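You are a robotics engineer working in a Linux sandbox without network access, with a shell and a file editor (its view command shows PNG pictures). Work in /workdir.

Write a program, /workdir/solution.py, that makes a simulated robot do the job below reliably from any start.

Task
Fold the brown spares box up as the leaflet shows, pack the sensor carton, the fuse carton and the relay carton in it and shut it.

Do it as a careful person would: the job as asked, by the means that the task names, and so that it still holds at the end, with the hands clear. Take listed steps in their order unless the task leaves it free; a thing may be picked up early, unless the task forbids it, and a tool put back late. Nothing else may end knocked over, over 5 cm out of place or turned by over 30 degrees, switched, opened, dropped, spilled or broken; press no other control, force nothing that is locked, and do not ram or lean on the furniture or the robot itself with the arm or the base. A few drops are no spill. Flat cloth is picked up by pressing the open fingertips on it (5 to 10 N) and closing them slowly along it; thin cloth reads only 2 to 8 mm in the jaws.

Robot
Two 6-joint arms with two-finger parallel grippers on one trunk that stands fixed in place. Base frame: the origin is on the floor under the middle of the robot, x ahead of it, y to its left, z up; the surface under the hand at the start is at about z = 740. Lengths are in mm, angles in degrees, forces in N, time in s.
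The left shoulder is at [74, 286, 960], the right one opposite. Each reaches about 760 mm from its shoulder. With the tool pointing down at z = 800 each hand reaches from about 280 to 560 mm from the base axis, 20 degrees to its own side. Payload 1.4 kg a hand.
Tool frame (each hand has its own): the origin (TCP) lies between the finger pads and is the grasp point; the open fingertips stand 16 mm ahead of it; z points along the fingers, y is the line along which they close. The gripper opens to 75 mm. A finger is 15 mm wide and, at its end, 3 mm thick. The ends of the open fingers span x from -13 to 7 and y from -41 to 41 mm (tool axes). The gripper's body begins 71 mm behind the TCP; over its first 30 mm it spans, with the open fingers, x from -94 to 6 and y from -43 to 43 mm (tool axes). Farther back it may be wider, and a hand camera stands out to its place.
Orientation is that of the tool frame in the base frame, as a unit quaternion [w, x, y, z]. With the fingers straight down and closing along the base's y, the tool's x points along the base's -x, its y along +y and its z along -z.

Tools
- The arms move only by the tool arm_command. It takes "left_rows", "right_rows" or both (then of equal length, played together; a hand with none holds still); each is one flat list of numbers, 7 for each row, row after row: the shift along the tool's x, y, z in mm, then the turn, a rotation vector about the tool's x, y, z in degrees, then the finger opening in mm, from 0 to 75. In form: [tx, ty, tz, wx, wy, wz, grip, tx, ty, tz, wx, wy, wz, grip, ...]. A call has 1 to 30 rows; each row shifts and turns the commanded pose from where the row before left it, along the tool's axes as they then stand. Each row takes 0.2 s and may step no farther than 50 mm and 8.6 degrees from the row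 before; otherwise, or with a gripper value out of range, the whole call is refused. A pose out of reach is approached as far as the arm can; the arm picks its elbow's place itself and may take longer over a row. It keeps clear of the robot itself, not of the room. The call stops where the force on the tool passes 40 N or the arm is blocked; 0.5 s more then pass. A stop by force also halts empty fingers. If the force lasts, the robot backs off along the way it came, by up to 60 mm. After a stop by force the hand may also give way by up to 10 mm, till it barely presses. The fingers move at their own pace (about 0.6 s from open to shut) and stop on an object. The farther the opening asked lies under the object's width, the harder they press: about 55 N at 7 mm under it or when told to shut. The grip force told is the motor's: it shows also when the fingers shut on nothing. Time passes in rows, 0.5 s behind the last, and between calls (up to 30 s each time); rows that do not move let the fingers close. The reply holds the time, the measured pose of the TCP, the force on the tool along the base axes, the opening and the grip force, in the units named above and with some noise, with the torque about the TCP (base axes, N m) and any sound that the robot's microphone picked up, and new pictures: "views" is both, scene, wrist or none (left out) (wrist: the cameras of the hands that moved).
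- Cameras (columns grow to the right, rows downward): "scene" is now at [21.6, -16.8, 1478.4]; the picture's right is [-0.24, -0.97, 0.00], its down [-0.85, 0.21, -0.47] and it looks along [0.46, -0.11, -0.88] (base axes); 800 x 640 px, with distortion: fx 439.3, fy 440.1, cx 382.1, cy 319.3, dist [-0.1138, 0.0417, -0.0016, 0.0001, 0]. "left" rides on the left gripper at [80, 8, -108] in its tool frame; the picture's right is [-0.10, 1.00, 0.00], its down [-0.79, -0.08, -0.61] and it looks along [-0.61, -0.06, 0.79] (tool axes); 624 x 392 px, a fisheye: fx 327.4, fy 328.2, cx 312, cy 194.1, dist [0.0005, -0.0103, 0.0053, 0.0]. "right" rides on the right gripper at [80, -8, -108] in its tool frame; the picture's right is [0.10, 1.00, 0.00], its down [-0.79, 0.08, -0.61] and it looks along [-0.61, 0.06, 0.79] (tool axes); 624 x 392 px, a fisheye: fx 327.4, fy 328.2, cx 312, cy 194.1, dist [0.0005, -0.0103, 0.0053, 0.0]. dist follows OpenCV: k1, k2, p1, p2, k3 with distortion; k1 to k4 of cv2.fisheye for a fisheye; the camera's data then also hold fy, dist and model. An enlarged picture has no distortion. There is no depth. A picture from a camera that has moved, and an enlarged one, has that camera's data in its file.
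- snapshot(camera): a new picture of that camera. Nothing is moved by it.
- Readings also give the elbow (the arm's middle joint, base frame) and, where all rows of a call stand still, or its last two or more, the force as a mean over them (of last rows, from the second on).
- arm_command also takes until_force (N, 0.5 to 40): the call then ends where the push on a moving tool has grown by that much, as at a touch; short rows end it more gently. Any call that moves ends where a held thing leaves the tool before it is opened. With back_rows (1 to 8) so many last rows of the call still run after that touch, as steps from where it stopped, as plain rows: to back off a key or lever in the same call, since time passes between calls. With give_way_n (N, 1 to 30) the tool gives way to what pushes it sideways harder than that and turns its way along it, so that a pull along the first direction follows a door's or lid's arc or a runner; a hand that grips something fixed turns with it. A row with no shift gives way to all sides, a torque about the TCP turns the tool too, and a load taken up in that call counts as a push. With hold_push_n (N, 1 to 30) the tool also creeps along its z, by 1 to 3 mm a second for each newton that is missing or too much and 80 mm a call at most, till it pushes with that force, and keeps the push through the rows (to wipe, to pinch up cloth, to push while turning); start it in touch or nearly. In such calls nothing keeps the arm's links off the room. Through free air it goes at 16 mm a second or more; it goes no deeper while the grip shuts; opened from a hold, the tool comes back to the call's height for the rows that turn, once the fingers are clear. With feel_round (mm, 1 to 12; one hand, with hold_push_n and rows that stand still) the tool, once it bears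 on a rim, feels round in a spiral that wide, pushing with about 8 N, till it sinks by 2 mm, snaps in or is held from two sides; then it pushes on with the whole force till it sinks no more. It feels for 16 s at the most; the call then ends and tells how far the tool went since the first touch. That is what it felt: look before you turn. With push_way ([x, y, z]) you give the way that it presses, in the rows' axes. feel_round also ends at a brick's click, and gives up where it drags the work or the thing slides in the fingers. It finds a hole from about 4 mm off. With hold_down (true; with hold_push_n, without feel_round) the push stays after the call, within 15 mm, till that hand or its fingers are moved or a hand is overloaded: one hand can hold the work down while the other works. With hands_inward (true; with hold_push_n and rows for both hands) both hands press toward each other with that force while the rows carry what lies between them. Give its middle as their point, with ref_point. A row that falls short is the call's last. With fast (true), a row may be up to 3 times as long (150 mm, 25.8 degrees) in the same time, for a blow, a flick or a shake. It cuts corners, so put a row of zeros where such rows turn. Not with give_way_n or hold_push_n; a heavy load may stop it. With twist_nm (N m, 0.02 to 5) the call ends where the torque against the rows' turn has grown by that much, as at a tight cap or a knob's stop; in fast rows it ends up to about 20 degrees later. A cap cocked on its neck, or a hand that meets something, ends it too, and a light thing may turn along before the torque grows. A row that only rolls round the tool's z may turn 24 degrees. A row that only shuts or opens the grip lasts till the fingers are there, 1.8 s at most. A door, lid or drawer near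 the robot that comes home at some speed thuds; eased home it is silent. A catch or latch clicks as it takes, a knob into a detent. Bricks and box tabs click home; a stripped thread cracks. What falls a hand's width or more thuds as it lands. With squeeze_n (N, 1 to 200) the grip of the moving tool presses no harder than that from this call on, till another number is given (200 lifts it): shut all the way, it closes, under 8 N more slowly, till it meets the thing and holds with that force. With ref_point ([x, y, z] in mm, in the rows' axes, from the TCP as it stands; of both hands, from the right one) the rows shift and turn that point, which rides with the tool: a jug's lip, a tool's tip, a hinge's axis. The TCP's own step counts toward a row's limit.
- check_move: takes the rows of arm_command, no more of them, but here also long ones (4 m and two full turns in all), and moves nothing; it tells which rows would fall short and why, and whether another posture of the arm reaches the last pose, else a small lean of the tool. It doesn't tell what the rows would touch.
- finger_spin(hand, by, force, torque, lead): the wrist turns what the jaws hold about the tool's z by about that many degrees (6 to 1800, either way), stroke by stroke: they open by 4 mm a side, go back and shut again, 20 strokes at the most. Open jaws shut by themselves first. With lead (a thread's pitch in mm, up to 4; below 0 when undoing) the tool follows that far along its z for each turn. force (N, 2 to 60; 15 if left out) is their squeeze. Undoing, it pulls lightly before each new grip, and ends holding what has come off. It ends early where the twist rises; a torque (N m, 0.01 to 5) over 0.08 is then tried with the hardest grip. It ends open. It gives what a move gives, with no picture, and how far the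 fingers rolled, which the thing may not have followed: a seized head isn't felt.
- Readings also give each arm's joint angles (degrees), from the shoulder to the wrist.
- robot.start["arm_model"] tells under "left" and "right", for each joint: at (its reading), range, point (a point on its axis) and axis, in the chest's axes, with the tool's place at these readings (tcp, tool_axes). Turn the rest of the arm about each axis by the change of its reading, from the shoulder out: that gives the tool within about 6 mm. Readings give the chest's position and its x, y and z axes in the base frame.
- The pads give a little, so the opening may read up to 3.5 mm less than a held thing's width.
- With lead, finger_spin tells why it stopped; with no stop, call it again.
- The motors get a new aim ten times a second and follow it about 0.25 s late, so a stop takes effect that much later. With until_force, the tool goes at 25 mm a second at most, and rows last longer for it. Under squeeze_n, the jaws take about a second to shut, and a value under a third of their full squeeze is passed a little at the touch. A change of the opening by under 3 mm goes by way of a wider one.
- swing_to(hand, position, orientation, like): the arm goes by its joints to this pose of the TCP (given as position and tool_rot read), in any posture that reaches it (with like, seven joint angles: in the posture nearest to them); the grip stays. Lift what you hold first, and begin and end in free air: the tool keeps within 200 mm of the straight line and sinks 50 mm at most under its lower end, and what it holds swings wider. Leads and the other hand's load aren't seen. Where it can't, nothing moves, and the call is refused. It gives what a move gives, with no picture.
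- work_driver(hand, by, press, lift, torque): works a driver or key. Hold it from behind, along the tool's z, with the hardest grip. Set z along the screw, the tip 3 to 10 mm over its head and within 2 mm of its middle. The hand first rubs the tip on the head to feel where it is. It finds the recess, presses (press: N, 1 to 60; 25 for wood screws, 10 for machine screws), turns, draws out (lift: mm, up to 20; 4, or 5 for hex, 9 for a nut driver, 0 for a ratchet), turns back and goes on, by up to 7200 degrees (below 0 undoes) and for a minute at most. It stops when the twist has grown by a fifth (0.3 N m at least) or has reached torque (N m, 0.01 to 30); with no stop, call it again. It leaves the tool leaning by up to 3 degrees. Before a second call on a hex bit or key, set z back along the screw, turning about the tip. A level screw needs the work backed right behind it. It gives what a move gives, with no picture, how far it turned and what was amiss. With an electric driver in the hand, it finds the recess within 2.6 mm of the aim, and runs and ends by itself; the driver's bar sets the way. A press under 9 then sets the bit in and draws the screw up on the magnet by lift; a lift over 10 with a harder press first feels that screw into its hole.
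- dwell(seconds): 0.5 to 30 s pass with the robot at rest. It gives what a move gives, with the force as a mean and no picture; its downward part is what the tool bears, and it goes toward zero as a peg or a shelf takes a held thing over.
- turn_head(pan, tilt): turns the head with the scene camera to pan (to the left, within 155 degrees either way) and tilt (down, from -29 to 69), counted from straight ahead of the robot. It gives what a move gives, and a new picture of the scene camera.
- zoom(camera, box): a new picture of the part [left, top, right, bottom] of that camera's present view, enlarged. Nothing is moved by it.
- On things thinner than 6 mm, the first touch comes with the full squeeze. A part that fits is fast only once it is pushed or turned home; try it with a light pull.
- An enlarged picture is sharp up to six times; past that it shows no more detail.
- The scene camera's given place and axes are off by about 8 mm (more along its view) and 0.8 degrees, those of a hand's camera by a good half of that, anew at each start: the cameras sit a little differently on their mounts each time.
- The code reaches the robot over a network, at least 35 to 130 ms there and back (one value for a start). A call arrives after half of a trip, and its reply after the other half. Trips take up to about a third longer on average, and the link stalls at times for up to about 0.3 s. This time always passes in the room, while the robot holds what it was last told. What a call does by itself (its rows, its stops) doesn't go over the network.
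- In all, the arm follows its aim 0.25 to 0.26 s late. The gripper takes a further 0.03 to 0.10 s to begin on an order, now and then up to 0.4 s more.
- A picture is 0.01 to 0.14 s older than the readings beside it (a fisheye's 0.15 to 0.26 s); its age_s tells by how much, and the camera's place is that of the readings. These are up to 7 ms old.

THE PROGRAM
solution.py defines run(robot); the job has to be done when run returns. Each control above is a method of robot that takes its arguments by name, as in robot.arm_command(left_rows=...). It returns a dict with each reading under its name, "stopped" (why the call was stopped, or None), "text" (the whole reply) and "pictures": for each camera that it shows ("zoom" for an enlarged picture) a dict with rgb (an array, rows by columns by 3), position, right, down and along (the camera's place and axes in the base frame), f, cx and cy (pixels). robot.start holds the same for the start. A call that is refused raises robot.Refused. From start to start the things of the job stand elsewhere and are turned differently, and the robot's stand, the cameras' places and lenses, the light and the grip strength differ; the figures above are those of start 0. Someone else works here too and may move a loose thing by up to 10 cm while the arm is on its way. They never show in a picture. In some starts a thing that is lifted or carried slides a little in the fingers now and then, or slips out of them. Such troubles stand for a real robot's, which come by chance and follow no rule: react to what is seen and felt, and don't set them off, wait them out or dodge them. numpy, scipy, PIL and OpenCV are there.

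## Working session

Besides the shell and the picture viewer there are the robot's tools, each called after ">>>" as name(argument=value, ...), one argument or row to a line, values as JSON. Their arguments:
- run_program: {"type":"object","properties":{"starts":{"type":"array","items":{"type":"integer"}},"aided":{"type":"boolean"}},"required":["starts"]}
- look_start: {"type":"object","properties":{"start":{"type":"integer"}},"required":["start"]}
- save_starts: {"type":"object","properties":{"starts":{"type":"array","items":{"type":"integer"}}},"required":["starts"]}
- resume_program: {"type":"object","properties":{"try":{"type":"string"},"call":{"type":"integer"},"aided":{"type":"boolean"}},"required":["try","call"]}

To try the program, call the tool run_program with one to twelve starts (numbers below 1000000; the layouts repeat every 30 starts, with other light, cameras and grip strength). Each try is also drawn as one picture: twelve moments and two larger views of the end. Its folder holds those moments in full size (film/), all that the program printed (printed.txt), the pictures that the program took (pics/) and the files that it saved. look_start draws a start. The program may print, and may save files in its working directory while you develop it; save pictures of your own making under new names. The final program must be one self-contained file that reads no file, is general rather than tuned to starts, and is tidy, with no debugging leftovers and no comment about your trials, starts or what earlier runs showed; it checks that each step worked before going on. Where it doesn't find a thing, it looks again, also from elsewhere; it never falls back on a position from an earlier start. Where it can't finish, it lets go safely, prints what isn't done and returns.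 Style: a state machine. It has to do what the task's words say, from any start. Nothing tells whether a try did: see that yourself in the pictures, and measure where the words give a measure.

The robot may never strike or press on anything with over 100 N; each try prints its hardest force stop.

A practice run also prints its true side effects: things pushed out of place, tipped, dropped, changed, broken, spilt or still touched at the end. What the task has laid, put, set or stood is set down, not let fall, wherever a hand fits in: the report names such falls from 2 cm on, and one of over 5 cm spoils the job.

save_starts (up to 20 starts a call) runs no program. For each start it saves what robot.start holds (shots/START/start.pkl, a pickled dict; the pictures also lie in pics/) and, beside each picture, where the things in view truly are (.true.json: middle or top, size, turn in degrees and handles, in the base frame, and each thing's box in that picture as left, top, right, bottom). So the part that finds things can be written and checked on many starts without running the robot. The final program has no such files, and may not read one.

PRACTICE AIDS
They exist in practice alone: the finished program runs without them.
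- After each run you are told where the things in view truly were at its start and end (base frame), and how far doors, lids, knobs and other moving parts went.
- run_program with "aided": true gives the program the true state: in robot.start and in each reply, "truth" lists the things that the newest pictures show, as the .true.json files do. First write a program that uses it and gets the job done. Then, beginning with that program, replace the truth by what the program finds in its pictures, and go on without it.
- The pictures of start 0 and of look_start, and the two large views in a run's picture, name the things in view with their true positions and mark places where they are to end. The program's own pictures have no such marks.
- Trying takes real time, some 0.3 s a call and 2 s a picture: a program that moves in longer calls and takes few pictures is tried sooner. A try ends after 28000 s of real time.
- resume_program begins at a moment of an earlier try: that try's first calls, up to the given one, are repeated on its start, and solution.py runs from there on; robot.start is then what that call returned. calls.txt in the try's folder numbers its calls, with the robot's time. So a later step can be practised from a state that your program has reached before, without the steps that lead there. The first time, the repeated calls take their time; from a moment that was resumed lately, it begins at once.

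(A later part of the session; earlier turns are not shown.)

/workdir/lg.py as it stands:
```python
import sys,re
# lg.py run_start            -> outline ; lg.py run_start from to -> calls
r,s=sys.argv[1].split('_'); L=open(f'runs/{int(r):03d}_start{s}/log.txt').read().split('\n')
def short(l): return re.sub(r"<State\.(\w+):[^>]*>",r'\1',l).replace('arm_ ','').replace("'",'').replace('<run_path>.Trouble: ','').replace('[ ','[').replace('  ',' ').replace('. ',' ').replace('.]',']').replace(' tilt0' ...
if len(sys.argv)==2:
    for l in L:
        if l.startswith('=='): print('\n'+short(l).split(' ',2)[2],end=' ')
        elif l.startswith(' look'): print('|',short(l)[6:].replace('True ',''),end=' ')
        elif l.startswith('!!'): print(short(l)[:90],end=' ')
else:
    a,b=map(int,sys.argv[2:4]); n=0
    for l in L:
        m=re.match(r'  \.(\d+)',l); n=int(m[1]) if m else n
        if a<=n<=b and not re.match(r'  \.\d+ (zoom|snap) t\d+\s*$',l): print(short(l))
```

>>> run_program(
  starts=[32,39,44,54,40,33,41,47],
  aided=true,
)

```text
start 32: the program ran to its end; ended at 728 s after 235 calls; force stops 0; side effects: none; picture: runs/086_start32/film.png
truly, at the start (base frame, mm): brown spares box middle [403.0, -2.0, 741.0], turned 2.0 degrees; sensor carton middle [341.0, 378.0, 752.0], turned -14.0 degrees; brown spares box inside top [403.0, 0.0, 743.0], turned 2.0 degrees; fuse carton middle [317.0, -222.0, 750.0], turned 34.0 degrees; relay carton middle [570.0, -187.0, 753.0], turned -65.0 degrees; brown spares box inner wall middle [407.0, -137.0, 741.0], turned to 0.0 degrees (shut 90.0, open 0.0); brown spares box wall top middle [407.0, -115.0, 741.0], turned to -0.0 degrees (shut 90.0, open 0.0); brown spares box front wall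 middle [406.0, -93.0, 741.0], turned to -0.0 degrees (shut 90.0, open 0.0); brown spares box left front ear middle [286.0, -97.0, 741.0], turned to 0.0 degrees (shut 90.0, open 0.0); brown spares box left back ear middle [280.0, 84.0, 741.0], turned to 0.0 degrees (shut 90.0, open 0.0); brown spares box left lid wing middle [287.0, 173.0, 741.0], turned to 0.0 degrees (shut 90.0, open 0.0); brown spares box back wall middle [400.0, 89.0, 741.0], turned to -0.0 degrees (shut 90.0, open 0.0); brown spares box lid middle [398.0, 174.0, 741.0], turned to 0.0 degrees (shut 90.0, open 0.0); brown spares box left side middle [283.0, -6.0, 741.0], turned to 0.0 degrees (shut 90.0, open 0.0); brown spares box right front ear middle [526.0, -90.0, 741.0], turned to 0.0 degrees (shut 90.0, open 0.0); brown spares box lid flap middle [395.0, 255.0, 741.0], turned to 0.0 degrees (shut 90.0, open 0.0)
truly, at the end (base frame, mm): brown spares box middle [370.0, 6.0, 741.0], turned -176.0 degrees; sensor carton middle [432.0, 13.0, 755.0], turned -176.0 degrees; brown spares box inside top [370.0, 5.0, 743.0], turned -176.0 degrees; brown spares box wall top middle [366.0, 75.0, 780.0], turned to 88.3 degrees (shut 90.0, open 0.0); brown spares box front wall middle [366.0, 78.0, 761.0], turned to 89.2 degrees (shut 90.0, open 0.0); brown spares box back wall middle [375.0, -66.0, 761.0], turned to 87.0 degrees (shut 90.0, open 0.0); brown spares box inner wall middle [366.0, 71.0, 761.0], turned to 90.6 degrees (shut 90.0, open 0.0); brown spares box lid flap middle [366.0, 66.0, 758.0], turned to 83.5 degrees (shut 90.0, open 0.0); brown spares box lid middle [371.0, -1.0, 776.0], turned to 95.9 degrees (shut 90.0, open 0.0); brown spares box right lid wing middle [276.0, -5.0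, 762.0], turned to 99.0 degrees (shut 90.0, open 0.0); brown spares box right side middle [270.0, 0.0, 761.0], turned to 91.9 degrees (shut 90.0, open 0.0); brown spares box left side middle [471.0, 13.0, 761.0], turned to 91.5 degrees (shut 90.0, open 0.0); brown spares box left lid wing middle [465.0, 8.0, 762.0], turned to 98.4 degrees (shut 90.0, open 0.0); leaflet middle [678.0, 396.0, 873.0], turned -97.0 degrees
truly, parts that move: brown spares box inner wall turns from 90 (shut) to 0 (open) degrees: 0 at the start, 0 to 109.5 on the way, 90.6 at the end; brown spares box wall top turns from 90 (shut) to 0 (open) degrees: -0 at the start, -0 to 99.1 on the way, 88.3 at the end; brown spares box front wall turns from 90 (shut) to 0 (open) degrees: -0 at the start, -0.1 to 91.1 on the way, 89.2 at the end; brown spares box left front ear turns from 90 (shut) to 0 (open) degrees: 0 at the start, -75.6 to 161.4 on the way, 89.5 at the end; brown spares box left back ear turns from 90 (shut) to 0 (open) degrees: 0 at the start, -75.6 to 156.1 on the way, 89.3 at the end; brown spares box left lid wing turns from 90 (shut) to 0 (open) degrees: 0 at the start, 0 to 172 on the way, 98.4 at the end; brown spares box back wall turns from 90 (shut) to 0 (open) degrees: -0 at the start, -0.5 to 90.8 on the way, 87 at the end; brown spares box lid turns from 90 (shut) to 0 (open) degrees: 0 at the start, -0.6 to 95.9 on the way, 95.9 at the end
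The box is folded, packed and shut.
DONE t728 {'clear': 2, 'slide': 2}

start 39: the program ran to its end; ended at 691 s after 220 calls; force stops 0; side effects: none; picture: runs/086_start39/film.png
truly, at the start (base frame, mm): brown spares box middle [382.0, -9.0, 741.0], turned -100.0 degrees; sensor carton middle [440.0, 360.0, 752.0], turned -113.0 degrees; brown spares box inside top [383.0, -9.0, 743.0], turned -100.0 degrees; fuse carton middle [457.0, -315.0, 750.0], turned -175.0 degrees; relay carton middle [311.0, -227.0, 753.0], turned 16.0 degrees; brown spares box right side middle [361.0, -127.0, 741.0], turned to 0.0 degrees (shut 90.0, open 0.0); brown spares box right back ear middle [449.0, -143.0, 741.0], turned to 0.0 degrees (shut 90.0, open 0.0); brown spares box right front ear middle [271.0, -111.0, 741.0], turned to 0.0 degrees (shut 90.0, open 0.0); brown spares box inner wall middle [249.0, 15.0, 741.0], turned to -0.0 degrees (shut 90.0, open 0.0); brown spares box wall top middle [270.0, 11.0, 741.0], turned to -0.0 degrees (shut 90.0, open 0.0); brown spares box front wall middle [292.0, 7.0, 741.0], turned to -0.0 degrees (shut 90.0, open 0.0); brown spares box left front ear middle [312.0, 126.0, 741.0], turned to 0.0 degrees (shut 90.0, open 0.0); brown spares box back wall middle [471.0, -24.0, 741.0], turned to -0.0 degrees (shut 90.0, open 0.0); brown spares box right lid wing middle [538.0, -149.0, 741.0], turned to 0.0 degrees (shut 90.0, open 0.0); brown spares box left side middle [403.0, 110.0, 741.0], turned to 0.0 degrees (shut 90.0, open 0.0); brown spares box lid middle [555.0, -39.0, 741.0], turned to 0.0 degrees (shut 90.0, open 0.0)
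truly, at the end (base frame, mm): brown spares box middle [382.0, -1.0, 741.0], turned -177.0 degrees; sensor carton middle [441.0, -1.0, 755.0], turned -177.0 degrees; brown spares box inside top [382.0, -3.0, 743.0], turned -177.0 degrees; fuse carton middle [380.0, 3.0, 753.0], turned 3.0 degrees; relay carton middle [323.0, -3.0, 756.0], turned -177.0 degrees; brown spares box wall top middle [378.0, 67.0, 780.0], turned to 89.9 degrees (shut 90.0, open 0.0); brown spares box front wall middle [378.0, 71.0, 761.0], turned to 89.2 degrees (shut 90.0, open 0.0); brown spares box back wall middle [386.0, -74.0, 761.0], turned to 86.9 degrees (shut 90.0, open 0.0); brown spares box inner wall middle [378.0, 64.0, 761.0], turned to 89.1 degrees (shut 90.0, open 0.0); brown spares box lid flap middle [379.0, 59.0, 758.0], turned to 83.4 degrees (shut 90.0, open 0.0); brown spares box right back ear middle [306.0, -74.0, 760.0], turned to 89.3 degrees (shut 90.0, open 0.0); brown spares box left back ear middle [465.0, -65.0, 760.0], turned to 89.3 degrees (shut 90.0, open 0.0); brown spares box lid middle [382.0, -8.0, 776.0], turned to 95.9 degrees (shut 90.0, open 0.0); brown spares box right lid wing middle [287.0, -11.0, 762.0], turned to 98.5 degrees (shut 90.0, open 0.0); brown spares box right side middle [281.0, -7.0, 761.0], turned to 91.2 degrees (shut 90.0, open 0.0); brown spares box left side middle [483.0, 4.0, 761.0], turned to 90.6 degrees (shut 90.0, open 0.0)
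truly, parts that move: brown spares box right side turns from 90 (shut) to 0 (open) degrees: 0 at the start, -0.1 to 159.5 on the way, 91.2 at the end; brown spares box right back ear turns from 90 (shut) to 0 (open) degrees: 0 at the start, -75.4 to 154 on the way, 89.3 at the end; brown spares box right front ear turns from 90 (shut) to 0 (open) degrees: 0 at the start, -75.5 to 156.4 on the way, 89.5 at the end; brown spares box inner wall turns from 90 (shut) to 0 (open) degrees: -0 at the start, -0 to 109.4 on the way, 89.1 at the end; brown spares box wall top turns from 90 (shut) to 0 (open) degrees: -0 at the start, -0 to 98.6 on the way, 89.9 at the end; brown spares box front wall turns from 90 (shut) to 0 (open) degrees: -0 at the start, -0.1 to 90.9 on the way, 89.2 at the end; brown spares box left front ear turns from 90 (shut) to 0 (open) degrees: 0 at the start, -73.8 to 154.9 on the way, 89.5 at the end; brown spares box back wall turns from 90 (shut) to 0 (open) degrees: -0 at the start, -0.5 to 90.7 on the way, 86.9 at the end
The box is folded, packed and shut.
DONE t690 {'clear': 2}

start 44: the program ran to its end; ended at 142 s after 55 calls; force stops 0; side effects: none; picture: runs/086_start44/film.png
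truly, at the start (base frame, mm): brown spares box middle [446.0, -124.0, 741.0], turned -121.0 degrees; sensor carton middle [210.0, 111.0, 752.0], turned 157.0 degrees; brown spares box inside top [447.0, -125.0, 743.0], turned -121.0 degrees; fuse carton middle [212.0, -181.0, 750.0], turned -153.0 degrees; relay carton middle [322.0, -339.0, 753.0], turned -50.0 degrees; brown spares box inner wall middle [330.0, -55.0, 741.0], turned to 0.0 degrees (shut 90.0, open 0.0); brown spares box wall top middle [349.0, -66.0, 741.0], turned to -0.0 degrees (shut 90.0, open 0.0); brown spares box front wall middle [368.0, -78.0, 741.0], turned to -0.0 degrees (shut 90.0, open 0.0); brown spares box left front ear middle [429.0, 26.0, 741.0], turned to 0.0 degrees (shut 90.0, open 0.0); brown spares box right front ear middle [305.0, -180.0, 741.0], turned to 0.0 degrees (shut 90.0, open 0.0); brown spares box right side middle [384.0, -228.0, 741.0], turned to 0.0 degrees (shut 90.0, open 0.0); brown spares box right back ear middle [461.0, -274.0, 741.0], turned to 0.0 degrees (shut 90.0, open 0.0); brown spares box left side middle [508.0, -21.0, 741.0], turned to 0.0 degrees (shut 90.0, open 0.0); brown spares box back wall middle [524.0, -171.0, 741.0], turned to -0.0 degrees (shut 90.0, open 0.0); brown spares box right lid wing middle [542.0, -311.0, 741.0], turned to 0.0 degrees (shut 90.0, open 0.0); brown spares box left back ear middle [585.0, -67.0, 741.0], turned to 0.0 degrees (shut 90.0, open 0.0)
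truly, at the end (base frame, mm): brown spares box middle [446.0, -124.0, 741.0], turned -121.0 degrees; sensor carton middle [285.0, 210.0, 752.0], turned 157.0 degrees; brown spares box inside top [447.0, -125.0, 743.0], turned -121.0 degrees; fuse carton middle [212.0, -181.0, 750.0], turned -153.0 degrees; relay carton middle [322.0, -339.0, 753.0], turned -50.0 degrees; brown spares box right front ear middle [305.0, -180.0, 741.0], turned to 0.0 degrees (shut 90.0, open 0.0); brown spares box inner wall middle [330.0, -55.0, 741.0], turned to 0.0 degrees (shut 90.0, open 0.0); brown spares box wall top middle [349.0, -66.0, 741.0], turned to -0.0 degrees (shut 90.0, open 0.0); brown spares box right side middle [384.0, -228.0, 741.0], turned to 0.0 degrees (shut 90.0, open 0.0); brown spares box front wall middle [368.0, -78.0, 741.0], turned to -0.0 degrees (shut 90.0, open 0.0); brown spares box right back ear middle [461.0, -274.0, 741.0], turned to 0.0 degrees (shut 90.0, open 0.0); brown spares box left front ear middle [429.0, 26.0, 741.0], turned to 0.0 degrees (shut 90.0, open 0.0); brown spares box back wall middle [524.0, -171.0, 741.0], turned to -0.0 degrees (shut 90.0, open 0.0); brown spares box left side middle [508.0, -21.0, 741.0], turned to 0.0 degrees (shut 90.0, open 0.0); brown spares box right lid wing middle [542.0, -311.0, 741.0], turned to 0.0 degrees (shut 90.0, open 0.0); brown spares box lid middle [597.0, -215.0, 741.0], turned to 0.0 degrees (shut 90.0, open 0.0)
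truly, parts that move: brown spares box inner wall turns from 90 (shut) to 0 (open) degrees: 0 at the start, 0 to 0 on the way, 0 at the end; brown spares box wall top turns from 90 (shut) to 0 (open) degrees: -0 at the start, -0 to -0 on the way, -0 at the end; brown spares box front wall turns from 90 (shut) to 0 (open) degrees: -0 at the start, -0 to -0 on the way, -0 at the end; brown spares box left front ear turns from 90 (shut) to 0 (open) degrees: 0 at the start, 0 to 0 on the way, 0 at the end; brown spares box right front ear turns from 90 (shut) to 0 (open) degrees: 0 at the start, 0 to 0 on the way, 0 at the end; brown spares box right side turns from 90 (shut) to 0 (open) degrees: 0 at the start, 0 to 0 on the way, 0 at the end; brown spares box right back ear turns from 90 (shut) to 0 (open) degrees: 0 at the start, 0 to 0 on the way, 0 at the end; brown spares box left side turns from 90 (shut) to 0 (open) degrees: 0 at the start, 0 to 0 on the way, 0 at the end
Trouble while making room for the work: a hand fell short of its way
Trouble while making room for the work: a hand fell short of its way
Trouble while making room for the work: a hand fell short of its way
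Trouble while making room for the work: a hand fell short of its way
Trouble while making room for the work: a hand fell short of its way
Trouble while making room for the work: a hand fell short of its way
Trouble while making room for the work: a hand fell short of its way
Not done: making room for the work; laying the blank in front of the robot; measuring the hands against the blank; creasing the sides; raising the sides; folding the ears in; creasing the front wall; raising the front wall and rolling it over the ears; locking the tabs; creasing the back wall; folding the lid's wings; folding the lid's flap; raising the back wall and the lid; packing the cartons; shutting the lid
CLEAR t142 {'clear': 8, '(trouble, <State.CLEAR: making room for the work>)': 7}

start 54: the program ran to its end; ended at 394 s after 121 calls; force stops 1, the hardest at 40 N; side effects: none; picture: runs/086_start54/film.png
truly, at the start (base frame, mm): brown spares box middle [450.0, 46.0, 741.0], turned -85.0 degrees; sensor carton middle [472.0, 306.0, 752.0], turned -164.0 degrees; brown spares box inside top [452.0, 46.0, 743.0], turned -85.0 degrees; fuse carton middle [414.0, -258.0, 750.0], turned -25.0 degrees; relay carton middle [582.0, -165.0, 753.0], turned -21.0 degrees; brown spares box left front ear middle [348.0, 158.0, 741.0], turned to 0.0 degrees (shut 90.0, open 0.0); brown spares box inner wall middle [316.0, 35.0, 741.0], turned to 0.0 degrees (shut 90.0, open 0.0); brown spares box wall top middle [337.0, 36.0, 741.0], turned to -0.0 degrees (shut 90.0, open 0.0); brown spares box front wall middle [360.0, 38.0, 741.0], turned to -0.0 degrees (shut 90.0, open 0.0); brown spares box left side middle [440.0, 167.0, 741.0], turned to 0.0 degrees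 (shut 90.0, open 0.0); brown spares box right front ear middle [369.0, -82.0, 741.0], turned to 0.0 degrees (shut 90.0, open 0.0); brown spares box right side middle [461.0, -74.0, 741.0], turned to 0.0 degrees (shut 90.0, open 0.0); brown spares box left back ear middle [529.0, 174.0, 741.0], turned to 0.0 degrees (shut 90.0, open 0.0); brown spares box back wall middle [541.0, 54.0, 741.0], turned to -0.0 degrees (shut 90.0, open 0.0); brown spares box right back ear middle [550.0, -66.0, 741.0], turned to 0.0 degrees (shut 90.0, open 0.0); brown spares box left lid wing middle [619.0, 173.0, 741.0], turned to 0.0 degrees (shut 90.0, open 0.0)
truly, at the end (base frame, mm): brown spares box middle [356.0, 1.0, 742.0], turned -91.0 degrees; sensor carton middle [354.0, 325.0, 752.0], turned -90.0 degrees; brown spares box inside top [357.0, 1.0, 743.0], turned -91.0 degrees; fuse carton middle [356.0, -349.0, 750.0], turned -88.0 degrees; relay carton middle [452.0, -349.0, 753.0], turned -88.0 degrees; brown spares box right side middle [353.0, -100.0, 761.0], turned to 91.3 degrees (shut 90.0, open 0.0); brown spares box left side middle [358.0, 102.0, 761.0], turned to 91.9 degrees (shut 90.0, open 0.0); brown spares box left front ear middle [288.0, 81.0, 760.0], turned to 85.9 degrees (shut 90.0, open 0.0); brown spares box right front ear middle [283.0, -75.0, 760.0], turned to 83.2 degrees (shut 90.0, open 0.0); brown spares box right back ear middle [423.0, -80.0, 760.0], turned to 88.1 degrees (shut 90.0, open 0.0); brown spares box left back ear middle [427.0, 79.0, 760.0], turned to 87.8 degrees (shut 90.0, open 0.0); brown spares box inner wall middle [242.0, 4.0, 775.0], turned to 24.0 degrees (shut 90.0, open 0.0); brown spares box front wall middle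 [265.0, 4.0, 746.0], turned to 13.3 degrees (shut 90.0, open 0.0); brown spares box wall top middle [245.0, 4.0, 753.0], turned to 46.8 degrees (shut 90.0, open 0.0); brown spares box right lid wing middle [532.0, -114.0, 742.0], turned to 1.2 degrees (shut 90.0, open 0.0); brown spares box left lid wing middle [537.0, 108.0, 742.0], turned to 1.2 degrees (shut 90.0, open 0.0)
truly, parts that move: brown spares box left front ear turns from 90 (shut) to 0 (open) degrees: 0 at the start, -73.9 to 157.3 on the way, 85.9 at the end; brown spares box inner wall turns from 90 (shut) to 0 (open) degrees: 0 at the start, 0 to 53.8 on the way, 24 at the end; brown spares box wall top turns from 90 (shut) to 0 (open) degrees: -0 at the start, -0 to 99.1 on the way, 46.8 at the end; brown spares box front wall turns from 90 (shut) to 0 (open) degrees: -0 at the start, -0.1 to 91.6 on the way, 13.3 at the end; brown spares box left side turns from 90 (shut) to 0 (open) degrees: 0 at the start, 0 to 159.1 on the way, 91.9 at the end; brown spares box right front ear turns from 90 (shut) to 0 (open) degrees: 0 at the start, -75.3 to 152.9 on the way, 83.2 at the end; brown spares box right side turns from 90 (shut) to 0 (open) degrees: 0 at the start, -0.1 to 159.5 on the way, 91.3 at the end; brown spares box left back ear turns from 90 (shut) to 0 (open) degrees: 0 at the start, -73.9 to 157.9 on the way, 87.8 at the end
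Trouble while raising the front wall and rolling it over the ears: the right hand cannot reach [186. -28. 830.]
Trouble while raising the front wall and rolling it over the ears: the right hand cannot reach [186. -27. 830.]
Not done: raising the front wall and rolling it over the ears; locking the tabs; creasing the back wall; folding the lid's wings; folding the lid's flap; raising the back wall and the lid; packing the cartons; shutting the lid
ROLL_FRONT t393 {'clear': 3, 'roll': 5, '(trouble, <State.ROLL_FRONT: raising the front wall and rolling it over the ears>)': 2}

start 40: the program ran to its end; ended at 776 s after 247 calls; force stops 0; side effects: none; picture: runs/086_start40/film.png
truly, at the start (base frame, mm): brown spares box middle [468.0, -1.0, 741.0], turned 99.0 degrees; sensor carton middle [363.0, 292.0, 752.0], turned -50.0 degrees; brown spares box inside top [467.0, -1.0, 743.0], turned 99.0 degrees; fuse carton middle [691.0, -123.0, 750.0], turned 164.0 degrees; relay carton middle [591.0, -241.0, 753.0], turned 159.0 degrees; brown spares box right back ear middle [360.0, 103.0, 741.0], turned to 0.0 degrees (shut 90.0, open 0.0); brown spares box right lid wing middle [274.0, 79.0, 741.0], turned to 0.0 degrees (shut 90.0, open 0.0); brown spares box right side middle [449.0, 118.0, 741.0], turned to 0.0 degrees (shut 90.0, open 0.0); brown spares box back wall middle [379.0, -16.0, 741.0], turned to -0.0 degrees (shut 90.0, open 0.0); brown spares box lid middle [294.0, -30.0, 741.0], turned to -0.0 degrees (shut 90.0, open 0.0); brown spares box lid flap middle [214.0, -43.0, 741.0], turned to -0.0 degrees (shut 90.0, open 0.0); brown spares box right front ear middle [539.0, 132.0, 741.0], turned to 0.0 degrees (shut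 90.0, open 0.0); brown spares box left lid wing middle [310.0, -140.0, 741.0], turned to 0.0 degrees (shut 90.0, open 0.0); brown spares box front wall middle [558.0, 13.0, 741.0], turned to -0.0 degrees (shut 90.0, open 0.0); brown spares box left back ear middle [399.0, -135.0, 741.0], turned to 0.0 degrees (shut 90.0, open 0.0); brown spares box wall top middle [580.0, 17.0, 741.0], turned to 0.0 degrees (shut 90.0, open 0.0)
truly, at the end (base frame, mm): brown spares box middle [385.0, 11.0, 741.0], turned -178.0 degrees; sensor carton middle [444.0, 12.0, 755.0], turned -177.0 degrees; brown spares box inside top [385.0, 9.0, 743.0], turned -178.0 degrees; fuse carton middle [383.0, 11.0, 753.0], turned 2.0 degrees; brown spares box wall top middle [383.0, 79.0, 780.0], turned to 88.8 degrees (shut 90.0, open 0.0); brown spares box back wall middle [388.0, -62.0, 761.0], turned to 86.9 degrees (shut 90.0, open 0.0); brown spares box front wall middle [383.0, 83.0, 761.0], turned to 89.2 degrees (shut 90.0, open 0.0); brown spares box inner wall middle [383.0, 76.0, 761.0], turned to 90.1 degrees (shut 90.0, open 0.0); brown spares box lid flap middle [383.0, 71.0, 758.0], turned to 83.5 degrees (shut 90.0, open 0.0); brown spares box right back ear middle [309.0, -61.0, 760.0], turned to 89.3 degrees (shut 90.0, open 0.0); brown spares box right front ear middle [305.0, 76.0, 760.0], turned to 89.5 degrees (shut 90.0, open 0.0); brown spares box left front ear middle [461.0, 82.0, 760.0], turned to 89.5 degrees (shut 90.0, open 0.0); brown spares box left back ear middle [468.0, -54.0, 760.0], turned to 89.3 degrees (shut 90.0, open 0.0); brown spares box lid middle [386.0, 4.0, 776.0], turned to 95.9 degrees (shut 90.0, open 0.0); brown spares box right lid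 wing middle [291.0, 2.0, 762.0], turned to 98.1 degrees (shut 90.0, open 0.0); brown spares box right side middle [284.0, 7.0, 761.0], turned to 91.2 degrees (shut 90.0, open 0.0)
truly, parts that move: brown spares box right back ear turns from 90 (shut) to 0 (open) degrees: 0 at the start, -74.4 to 156.6 on the way, 89.3 at the end; brown spares box right lid wing turns from 90 (shut) to 0 (open) degrees: 0 at the start, 0 to 171.3 on the way, 98.1 at the end; brown spares box right side turns from 90 (shut) to 0 (open) degrees: 0 at the start, -0.1 to 159.2 on the way, 91.2 at the end; brown spares box back wall turns from 90 (shut) to 0 (open) degrees: -0 at the start, -0.5 to 90.7 on the way, 86.9 at the end; brown spares box lid turns from 90 (shut) to 0 (open) degrees: -0 at the start, -0.6 to 95.9 on the way, 95.9 at the end; brown spares box lid flap turns from 90 (shut) to 0 (open) degrees: -0 at the start, -0 to 115 on the way, 83.5 at the end; brown spares box right front ear turns from 90 (shut) to 0 (open) degrees: 0 at the start, -74.4 to 156.7 on the way, 89.5 at the end; brown spares box left lid wing turns from 90 (shut) to 0 (open) degrees: 0 at the start, 0 to 172 on the way, 98.7 at the end
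The box is folded, packed and shut.
DONE t776 {'clear': 4, 'slide': 3, 'seat': 2}

start 33: the program ran to its end; ended at 698 s after 227 calls; force stops 0; side effects: none; picture: runs/086_start33/film.png
truly, at the start (base frame, mm): brown spares box middle [367.0, 5.0, 741.0], turned -126.0 degrees; sensor carton middle [398.0, 265.0, 752.0], turned -33.0 degrees; brown spares box inside top [368.0, 4.0, 743.0], turned -126.0 degrees; fuse carton middle [215.0, -248.0, 750.0], turned 79.0 degrees; relay carton middle [275.0, -179.0, 753.0], turned 83.0 degrees; brown spares box right side middle [296.0, -93.0, 741.0], turned to 0.0 degrees (shut 90.0, open 0.0); brown spares box right back ear middle [370.0, -145.0, 741.0], turned to 0.0 degrees (shut 90.0, open 0.0); brown spares box right front ear middle [222.0, -39.0, 741.0], turned to 0.0 degrees (shut 90.0, open 0.0); brown spares box wall top middle [275.0, 71.0, 741.0], turned to -0.0 degrees (shut 90.0, open 0.0); brown spares box front wall middle [293.0, 58.0, 741.0], turned to -0.0 degrees (shut 90.0, open 0.0); brown spares box inner wall middle [257.0, 84.0, 741.0], turned to 0.0 degrees (shut 90.0, open 0.0); brown spares box left front ear middle [362.0, 156.0, 741.0], turned to 0.0 degrees (shut 90.0, open 0.0); brown spares box right lid wing middle [447.0, -189.0, 741.0], turned to 0.0 degrees (shut 90.0, open 0.0); brown spares box back wall middle [441.0, -48.0, 741.0], turned to -0.0 degrees (shut 90.0, open 0.0); brown spares box left side middle [437.0, 103.0, 741.0], turned to 0.0 degrees (shut 90.0, open 0.0); brown spares box lid middle [510.0, -98.0, 741.0], turned to 0.0 degrees (shut 90.0, open 0.0)
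truly, at the end (base frame, mm): brown spares box middle [379.0, -25.0, 741.0], turned -176.0 degrees; sensor carton middle [437.0, -20.0, 755.0], turned -176.0 degrees; brown spares box inside top [379.0, -26.0, 743.0], turned -176.0 degrees; relay carton middle [317.0, -25.0, 756.0], turned 3.0 degrees; brown spares box wall top middle [375.0, 44.0, 780.0], turned to 90.7 degrees (shut 90.0, open 0.0); brown spares box lid flap middle [375.0, 35.0, 773.0], turned to 87.8 degrees (shut 90.0, open 0.0); brown spares box front wall middle [374.0, 47.0, 761.0], turned to 89.2 degrees (shut 90.0, open 0.0); brown spares box inner wall middle [375.0, 40.0, 761.0], turned to 88.2 degrees (shut 90.0, open 0.0); brown spares box back wall middle [384.0, -97.0, 761.0], turned to 86.3 degrees (shut 90.0, open 0.0); brown spares box right back ear middle [305.0, -98.0, 760.0], turned to 89.3 degrees (shut 90.0, open 0.0); brown spares box left front ear middle [452.0, 49.0, 760.0], turned to 89.5 degrees (shut 90.0, open 0.0); brown spares box lid middle [380.0, -32.0, 783.0], turned to 90.2 degrees (shut 90.0, open 0.0); brown spares box left back ear middle [463.0, -88.0, 760.0], turned to 89.3 degrees (shut 90.0, open 0.0); brown spares box right lid wing middle [285.0, -35.0, 770.0], turned to 98.0 degrees (shut 90.0, open 0.0); brown spares box left lid wing middle [474.0, -22.0, 770.0], turned to 99.2 degrees (shut 90.0, open 0.0); brown spares box right side middle [278.0, -31.0, 761.0], turned to 91.1 degrees (shut 90.0, open 0.0)
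truly, parts that move: brown spares box right side turns from 90 (shut) to 0 (open) degrees: 0 at the start, -0.1 to 158.8 on the way, 91.1 at the end; brown spares box right back ear turns from 90 (shut) to 0 (open) degrees: 0 at the start, -73.1 to 155.9 on the way, 89.3 at the end; brown spares box right front ear turns from 90 (shut) to 0 (open) degrees: 0 at the start, -73.1 to 160 on the way, 89.5 at the end; brown spares box wall top turns from 90 (shut) to 0 (open) degrees: -0 at the start, -0 to 99.1 on the way, 90.7 at the end; brown spares box front wall turns from 90 (shut) to 0 (open) degrees: -0 at the start, -0.1 to 91.1 on the way, 89.2 at the end; brown spares box inner wall turns from 90 (shut) to 0 (open) degrees: 0 at the start, 0 to 109.3 on the way, 88.2 at the end; brown spares box left front ear turns from 90 (shut) to 0 (open) degrees: 0 at the start, -76 to 159.1 on the way, 89.5 at the end; brown spares box right lid wing turns from 90 (shut) to 0 (open) degrees: 0 at the start, 0 to 171.7 on the way, 98 at the end
The box is folded, packed and shut.
DONE t698 {'clear': 3, 'slide': 2}

start 41: the program ran to its end; ended at 718 s after 226 calls; force stops 0; side effects: none; picture: runs/086_start41/film.png
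truly, at the start (base frame, mm): brown spares box middle [390.0, 86.0, 741.0], turned -112.0 degrees; sensor carton middle [274.0, 386.0, 752.0], turned 165.0 degrees; brown spares box inside top [392.0, 86.0, 743.0], turned -112.0 degrees; fuse carton middle [317.0, -132.0, 750.0], turned -161.0 degrees; relay carton middle [444.0, -100.0, 753.0], turned -93.0 degrees; brown spares box right side middle [345.0, -25.0, 741.0], turned to 0.0 degrees (shut 90.0, open 0.0); brown spares box right back ear middle [428.0, -59.0, 741.0], turned to 0.0 degrees (shut 90.0, open 0.0); brown spares box right front ear middle [260.0, 10.0, 741.0], turned to 0.0 degrees (shut 90.0, open 0.0); brown spares box inner wall middle [265.0, 138.0, 741.0], turned to -0.0 degrees (shut 90.0, open 0.0); brown spares box wall top middle [286.0, 129.0, 741.0], turned to -0.0 degrees (shut 90.0, open 0.0); brown spares box front wall middle [306.0, 121.0, 741.0], turned to -0.0 degrees (shut 90.0, open 0.0); brown spares box right lid wing middle [514.0, -84.0, 741.0], turned to 0.0 degrees (shut 90.0, open 0.0); brown spares box left front ear middle [351.0, 233.0, 741.0], turned to -0.0 degrees (shut 90.0, open 0.0); brown spares box back wall middle [474.0, 52.0, 741.0], turned to -0.0 degrees (shut 90.0, open 0.0); brown spares box left side middle [436.0, 198.0, 741.0], turned to 0.0 degrees (shut 90.0, open 0.0); brown spares box lid middle [554.0, 20.0, 741.0], turned to 0.0 degrees (shut 90.0, open 0.0)
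truly, at the end (base frame, mm): brown spares box middle [392.0, 4.0, 741.0], turned -178.0 degrees; sensor carton middle [451.0, 5.0, 755.0], turned 2.0 degrees; brown spares box inside top [392.0, 3.0, 743.0], turned -178.0 degrees; brown spares box wall top middle [389.0, 73.0, 780.0], turned to 88.9 degrees (shut 90.0, open 0.0); brown spares box front wall middle [389.0, 76.0, 761.0], turned to 89.2 degrees (shut 90.0, open 0.0); brown spares box back wall middle [395.0, -68.0, 761.0], turned to 86.9 degrees (shut 90.0, open 0.0); brown spares box inner wall middle [389.0, 69.0, 761.0], turned to 90.0 degrees (shut 90.0, open 0.0); brown spares box lid flap middle [390.0, 65.0, 758.0], turned to 83.5 degrees (shut 90.0, open 0.0); brown spares box right back ear middle [315.0, -67.0, 760.0], turned to 89.3 degrees (shut 90.0, open 0.0); brown spares box right front ear middle [312.0, 70.0, 760.0], turned to 89.5 degrees (shut 90.0, open 0.0); brown spares box left front ear middle [467.0, 76.0, 760.0], turned to 89.5 degrees (shut 90.0, open 0.0); brown spares box left back ear middle [474.0, -61.0, 760.0], turned to 89.3 degrees (shut 90.0, open 0.0); brown spares box lid middle [392.0, -3.0, 776.0], turned to 95.9 degrees (shut 90.0, open 0.0); brown spares box right lid wing middle [297.0, -5.0, 762.0], turned to 99.0 degrees (shut 90.0, open 0.0); brown spares box right side middle [291.0, 0.0, 761.0], turned to 90.9 degrees (shut 90.0, open 0.0); brown spares box left lid wing middle [487.0, 3.0, 762.0], turned to 98.8 degrees (shut 90.0, open 0.0)
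truly, parts that move: brown spares box right side turns from 90 (shut) to 0 (open) degrees: 0 at the start, -0.1 to 159.1 on the way, 90.9 at the end; brown spares box right back ear turns from 90 (shut) to 0 (open) degrees: 0 at the start, -74 to 158.7 on the way, 89.3 at the end; brown spares box right front ear turns from 90 (shut) to 0 (open) degrees: 0 at the start, -74 to 162.5 on the way, 89.5 at the end; brown spares box inner wall turns from 90 (shut) to 0 (open) degrees: -0 at the start, -0 to 109.7 on the way, 90 at the end; brown spares box wall top turns from 90 (shut) to 0 (open) degrees: -0 at the start, -0 to 98.4 on the way, 88.9 at the end; brown spares box front wall turns from 90 (shut) to 0 (open) degrees: -0 at the start, -0 to 91.4 on the way, 89.2 at the end; brown spares box right lid wing turns from 90 (shut) to 0 (open) degrees: 0 at the start, 0 to 172 on the way, 99 at the end; brown spares box left front ear turns from 90 (shut) to 0 (open) degrees: -0 at the start, -65.7 to 159.1 on the way, 89.5 at the end
The box is folded, packed and shut.
DONE t718 {'clear': 3}

start 47: the program ran to its end; ended at 348 s after 110 calls; force stops 1, the hardest at 40 N; side effects: none; picture: runs/086_start47/film.png
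truly, at the start (base frame, mm): brown spares box middle [494.0, 83.0, 741.0], turned -149.0 degrees; sensor carton middle [460.0, 322.0, 752.0], turned -95.0 degrees; brown spares box inside top [495.0, 81.0, 743.0], turned -149.0 degrees; fuse carton middle [363.0, -401.0, 750.0], turned 89.0 degrees; relay carton middle [370.0, -315.0, 753.0], turned -111.0 degrees; brown spares box right front ear middle [343.0, 98.0, 741.0], turned to 0.0 degrees (shut 90.0, open 0.0); brown spares box right side middle [391.0, 20.0, 741.0], turned to 0.0 degrees (shut 90.0, open 0.0); brown spares box wall top middle [435.0, 179.0, 741.0], turned to -0.0 degrees (shut 90.0, open 0.0); brown spares box inner wall middle [423.0, 198.0, 741.0], turned to 0.0 degrees (shut 90.0, open 0.0); brown spares box front wall middle [446.0, 160.0, 741.0], turned to -0.0 degrees (shut 90.0, open 0.0); brown spares box right back ear middle [438.0, -57.0, 741.0], turned to 0.0 degrees (shut 90.0, open 0.0); brown spares box right lid wing middle [492.0, -128.0, 741.0], turned to 0.0 degrees (shut 90.0, open 0.0); brown spares box back wall middle [541.0, 5.0, 741.0], turned to -0.0 degrees (shut 90.0, open 0.0); brown spares box left front ear middle [549.0, 224.0, 741.0], turned to 0.0 degrees (shut 90.0, open 0.0); brown spares box left side middle [597.0, 146.0, 741.0], turned to 0.0 degrees (shut 90.0, open 0.0); brown spares box lid middle [586.0, -68.0, 741.0], turned to 0.0 degrees (shut 90.0, open 0.0)
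truly, at the end (base frame, mm): brown spares box middle [359.0, -4.0, 742.0], turned -96.0 degrees; sensor carton middle [460.0, 322.0, 752.0], turned -95.0 degrees; brown spares box inside top [360.0, -4.0, 743.0], turned -96.0 degrees; fuse carton middle [363.0, -401.0, 750.0], turned 89.0 degrees; relay carton middle [476.0, -345.0, 753.0], turned -91.0 degrees; brown spares box right side middle [347.0, -105.0, 761.0], turned to 90.1 degrees (shut 90.0, open 0.0); brown spares box left side middle [370.0, 96.0, 761.0], turned to 91.8 degrees (shut 90.0, open 0.0); brown spares box left front ear middle [298.0, 81.0, 760.0], turned to 87.4 degrees (shut 90.0, open 0.0); brown spares box right front ear middle [279.0, -74.0, 760.0], turned to 81.4 degrees (shut 90.0, open 0.0); brown spares box right back ear middle [419.0, -91.0, 760.0], turned to 84.7 degrees (shut 90.0, open 0.0); brown spares box left back ear middle [436.0, 67.0, 760.0], turned to 88.3 degrees (shut 90.0, open 0.0); brown spares box inner wall middle [245.0, 9.0, 775.0], turned to 23.5 degrees (shut 90.0, open 0.0); brown spares box front wall middle [269.0, 6.0, 746.0], turned to 14.4 degrees (shut 90.0, open 0.0); brown spares box wall top middle [249.0, 8.0, 754.0], turned to 44.7 degrees (shut 90.0, open 0.0); brown spares box right lid wing middle [524.0, -134.0, 742.0], turned to 1.2 degrees (shut 90.0, open 0.0); brown spares box back wall middle [449.0, -14.0, 742.0], turned to -0.1 degrees (shut 90.0, open 0.0)
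truly, parts that move: brown spares box right front ear turns from 90 (shut) to 0 (open) degrees: 0 at the start, -74.1 to 161.9 on the way, 81.4 at the end; brown spares box right side turns from 90 (shut) to 0 (open) degrees: 0 at the start, -0.1 to 159.1 on the way, 90.1 at the end; brown spares box wall top turns from 90 (shut) to 0 (open) degrees: -0 at the start, -0 to 98.6 on the way, 44.7 at the end; brown spares box inner wall turns from 90 (shut) to 0 (open) degrees: 0 at the start, 0 to 57.4 on the way, 23.5 at the end; brown spares box front wall turns from 90 (shut) to 0 (open) degrees: -0 at the start, -0.1 to 91.7 on the way, 14.4 at the end; brown spares box right back ear turns from 90 (shut) to 0 (open) degrees: 0 at the start, -74.1 to 161.5 on the way, 84.7 at the end; brown spares box right lid wing turns from 90 (shut) to 0 (open) degrees: 0 at the start, 0 to 4.6 on the way, 1.2 at the end; brown spares box back wall turns from 90 (shut) to 0 (open) degrees: -0 at the start, -0.5 to 10.3 on the way, -0.1 at the end
Trouble while raising the front wall and rolling it over the ears: the right hand cannot reach [191. -19. 830.]
Trouble while raising the front wall and rolling it over the ears: the right hand cannot reach [191. -19. 830.]
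Not done: raising the front wall and rolling it over the ears; locking the tabs; creasing the back wall; folding the lid's wings; folding the lid's flap; raising the back wall and the lid; packing the cartons; shutting the lid
ROLL_FRONT t348 {'slide': 2, 'roll': 5, '(trouble, <State.ROLL_FRONT: raising the front wall and rolling it over the ears>)': 2}
```

View /workdir/runs/086_start32/film.png

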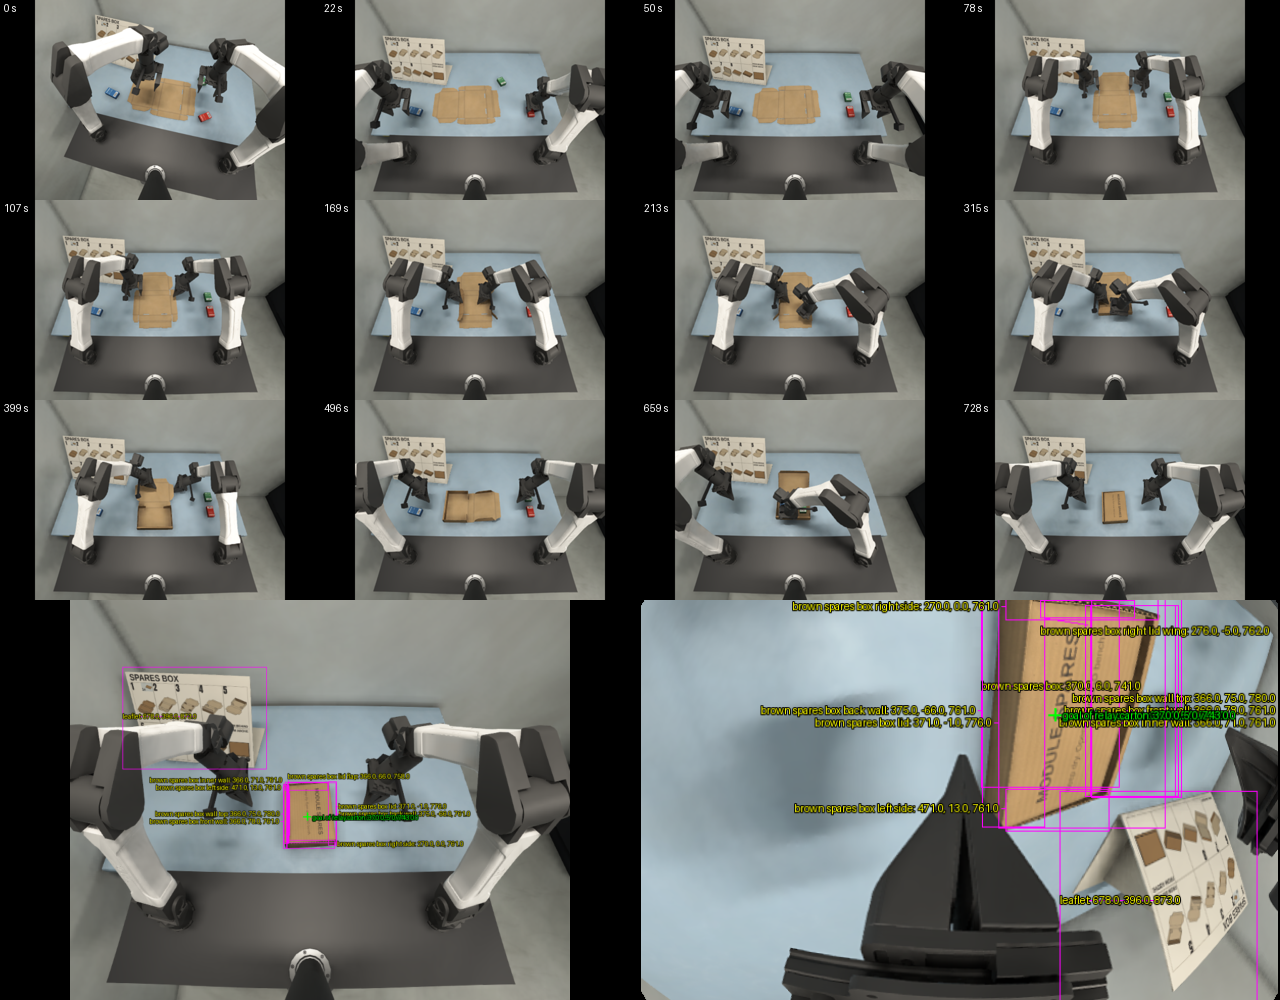

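```bash
cd /workdir && mkdir -p bak && cp p?.py bak/ && for s in 54 47; do python lg.py 86_$s | tail -12; echo; done
```

```text
(side, -1) 0 t167 ck54 | 0.97 [417  2  4] [-2 -3 -0] LS=92/92 LFE=-41/-39 LBE=-38/-39 
(ears, 1) 0 t198 ck65 | 0.97 [417  2  4] [-2 -3 -0] RS=86/85 RFE=84/83 RBE=88/89 
(ears, -1) 0 t238 ck73 | 0.98 [416  3  3] [-2 -2 -1] LS=82/83 LFE=86/86 LBE=87/88 
crease front 0 t278 ck85 | 0.97 [413  4  2] [-2 -2 -1] FW=29/26 RS=88/90 RFE=82/83 RBE=88/88 LS=76/75 LFE=85/84 LBE=87/88 
square 0 t303 ck92 | 0.97 [413  4  2] [-3 -2 -1] RS=90/90 LS=91/91 
roll 0 t314 ck93 | 0.98 [388  6  0] [-2 -2 -2] FW=54/52 WT=44/57 IW=30/29 
roll 1 t349 ck103 | 0.97 [354  0 -2] [-2 -1 -2] FW=14/13 WT=58/47 IW=31/24 
roll 2 t384 ck113 !! TROUBLE the right hand cannot reach [186 -28 830] 
(trouble, ROLL_FRONT) 0 t388 ck113 | 0.97 [354  0 -2] [-2 -0 -2] FW=14/13 WT=64/47 IW=33/24 
roll 3 t389 ck116 !! TROUBLE the right hand cannot reach [186 -27 830] 
(trouble, ROLL_FRONT) 1 t392 ck116 | 0.97 [354  0 -2] [-2 -0 -2] FW=14/13 WT=64/47 IW=33/24 
roll 4 t393 ck119 
(side, -1) 0 t128 ck44 | 0.97 [402 10 -3] [1 3 1] LS=92/92 LFE=-40/-39 LBE=-39/-39 
(ears, 1) 0 t157 ck54 | 0.97 [402  9 -3] [2 3 1] RS=76/78 RFE=88/88 RBE=89/90 
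(ears, -1) 0 t197 ck62 | 0.96 [402 10 -4] [2 4 0] LS=84/83 LFE=87/88 LBE=88/89 
crease front 0 t237 ck74 | 0.98 [402  2 -2] [1 4 0] FW=29/27 RS=88/90 RFE=87/88 RBE=85/85 LS=81/80 LFE=87/87 LBE=87/88 
square 0 t262 ck81 | 0.98 [402  0 -2] [0 4 0] RS=92/92 LS=92/92 
roll 0 t273 ck82 | 0.98 [382  3 -1] [0 3 1] FW=55/52 WT=8/57 IW=58/30 
roll 1 t305 ck92 | 0.98 [360 -1 -6] [0 3 0] FW=13/14 WT=60/45 IW=9/24 
roll 2 t339 ck102 !! TROUBLE the right hand cannot reach [191 -19 830] 
(trouble, ROLL_FRONT) 0 t343 ck102 | 0.98 [360 -1 -6] [0 3 0] FW=11/14 WT=62/45 IW=43/24 
roll 3 t344 ck105 !! TROUBLE the right hand cannot reach [191 -19 830] 
(trouble, ROLL_FRONT) 1 t347 ck105 | 0.98 [360 -1 -6] [0 3 0] FW=11/14 WT=68/45 IW=3/24 
roll 4 t348 ck108 
```

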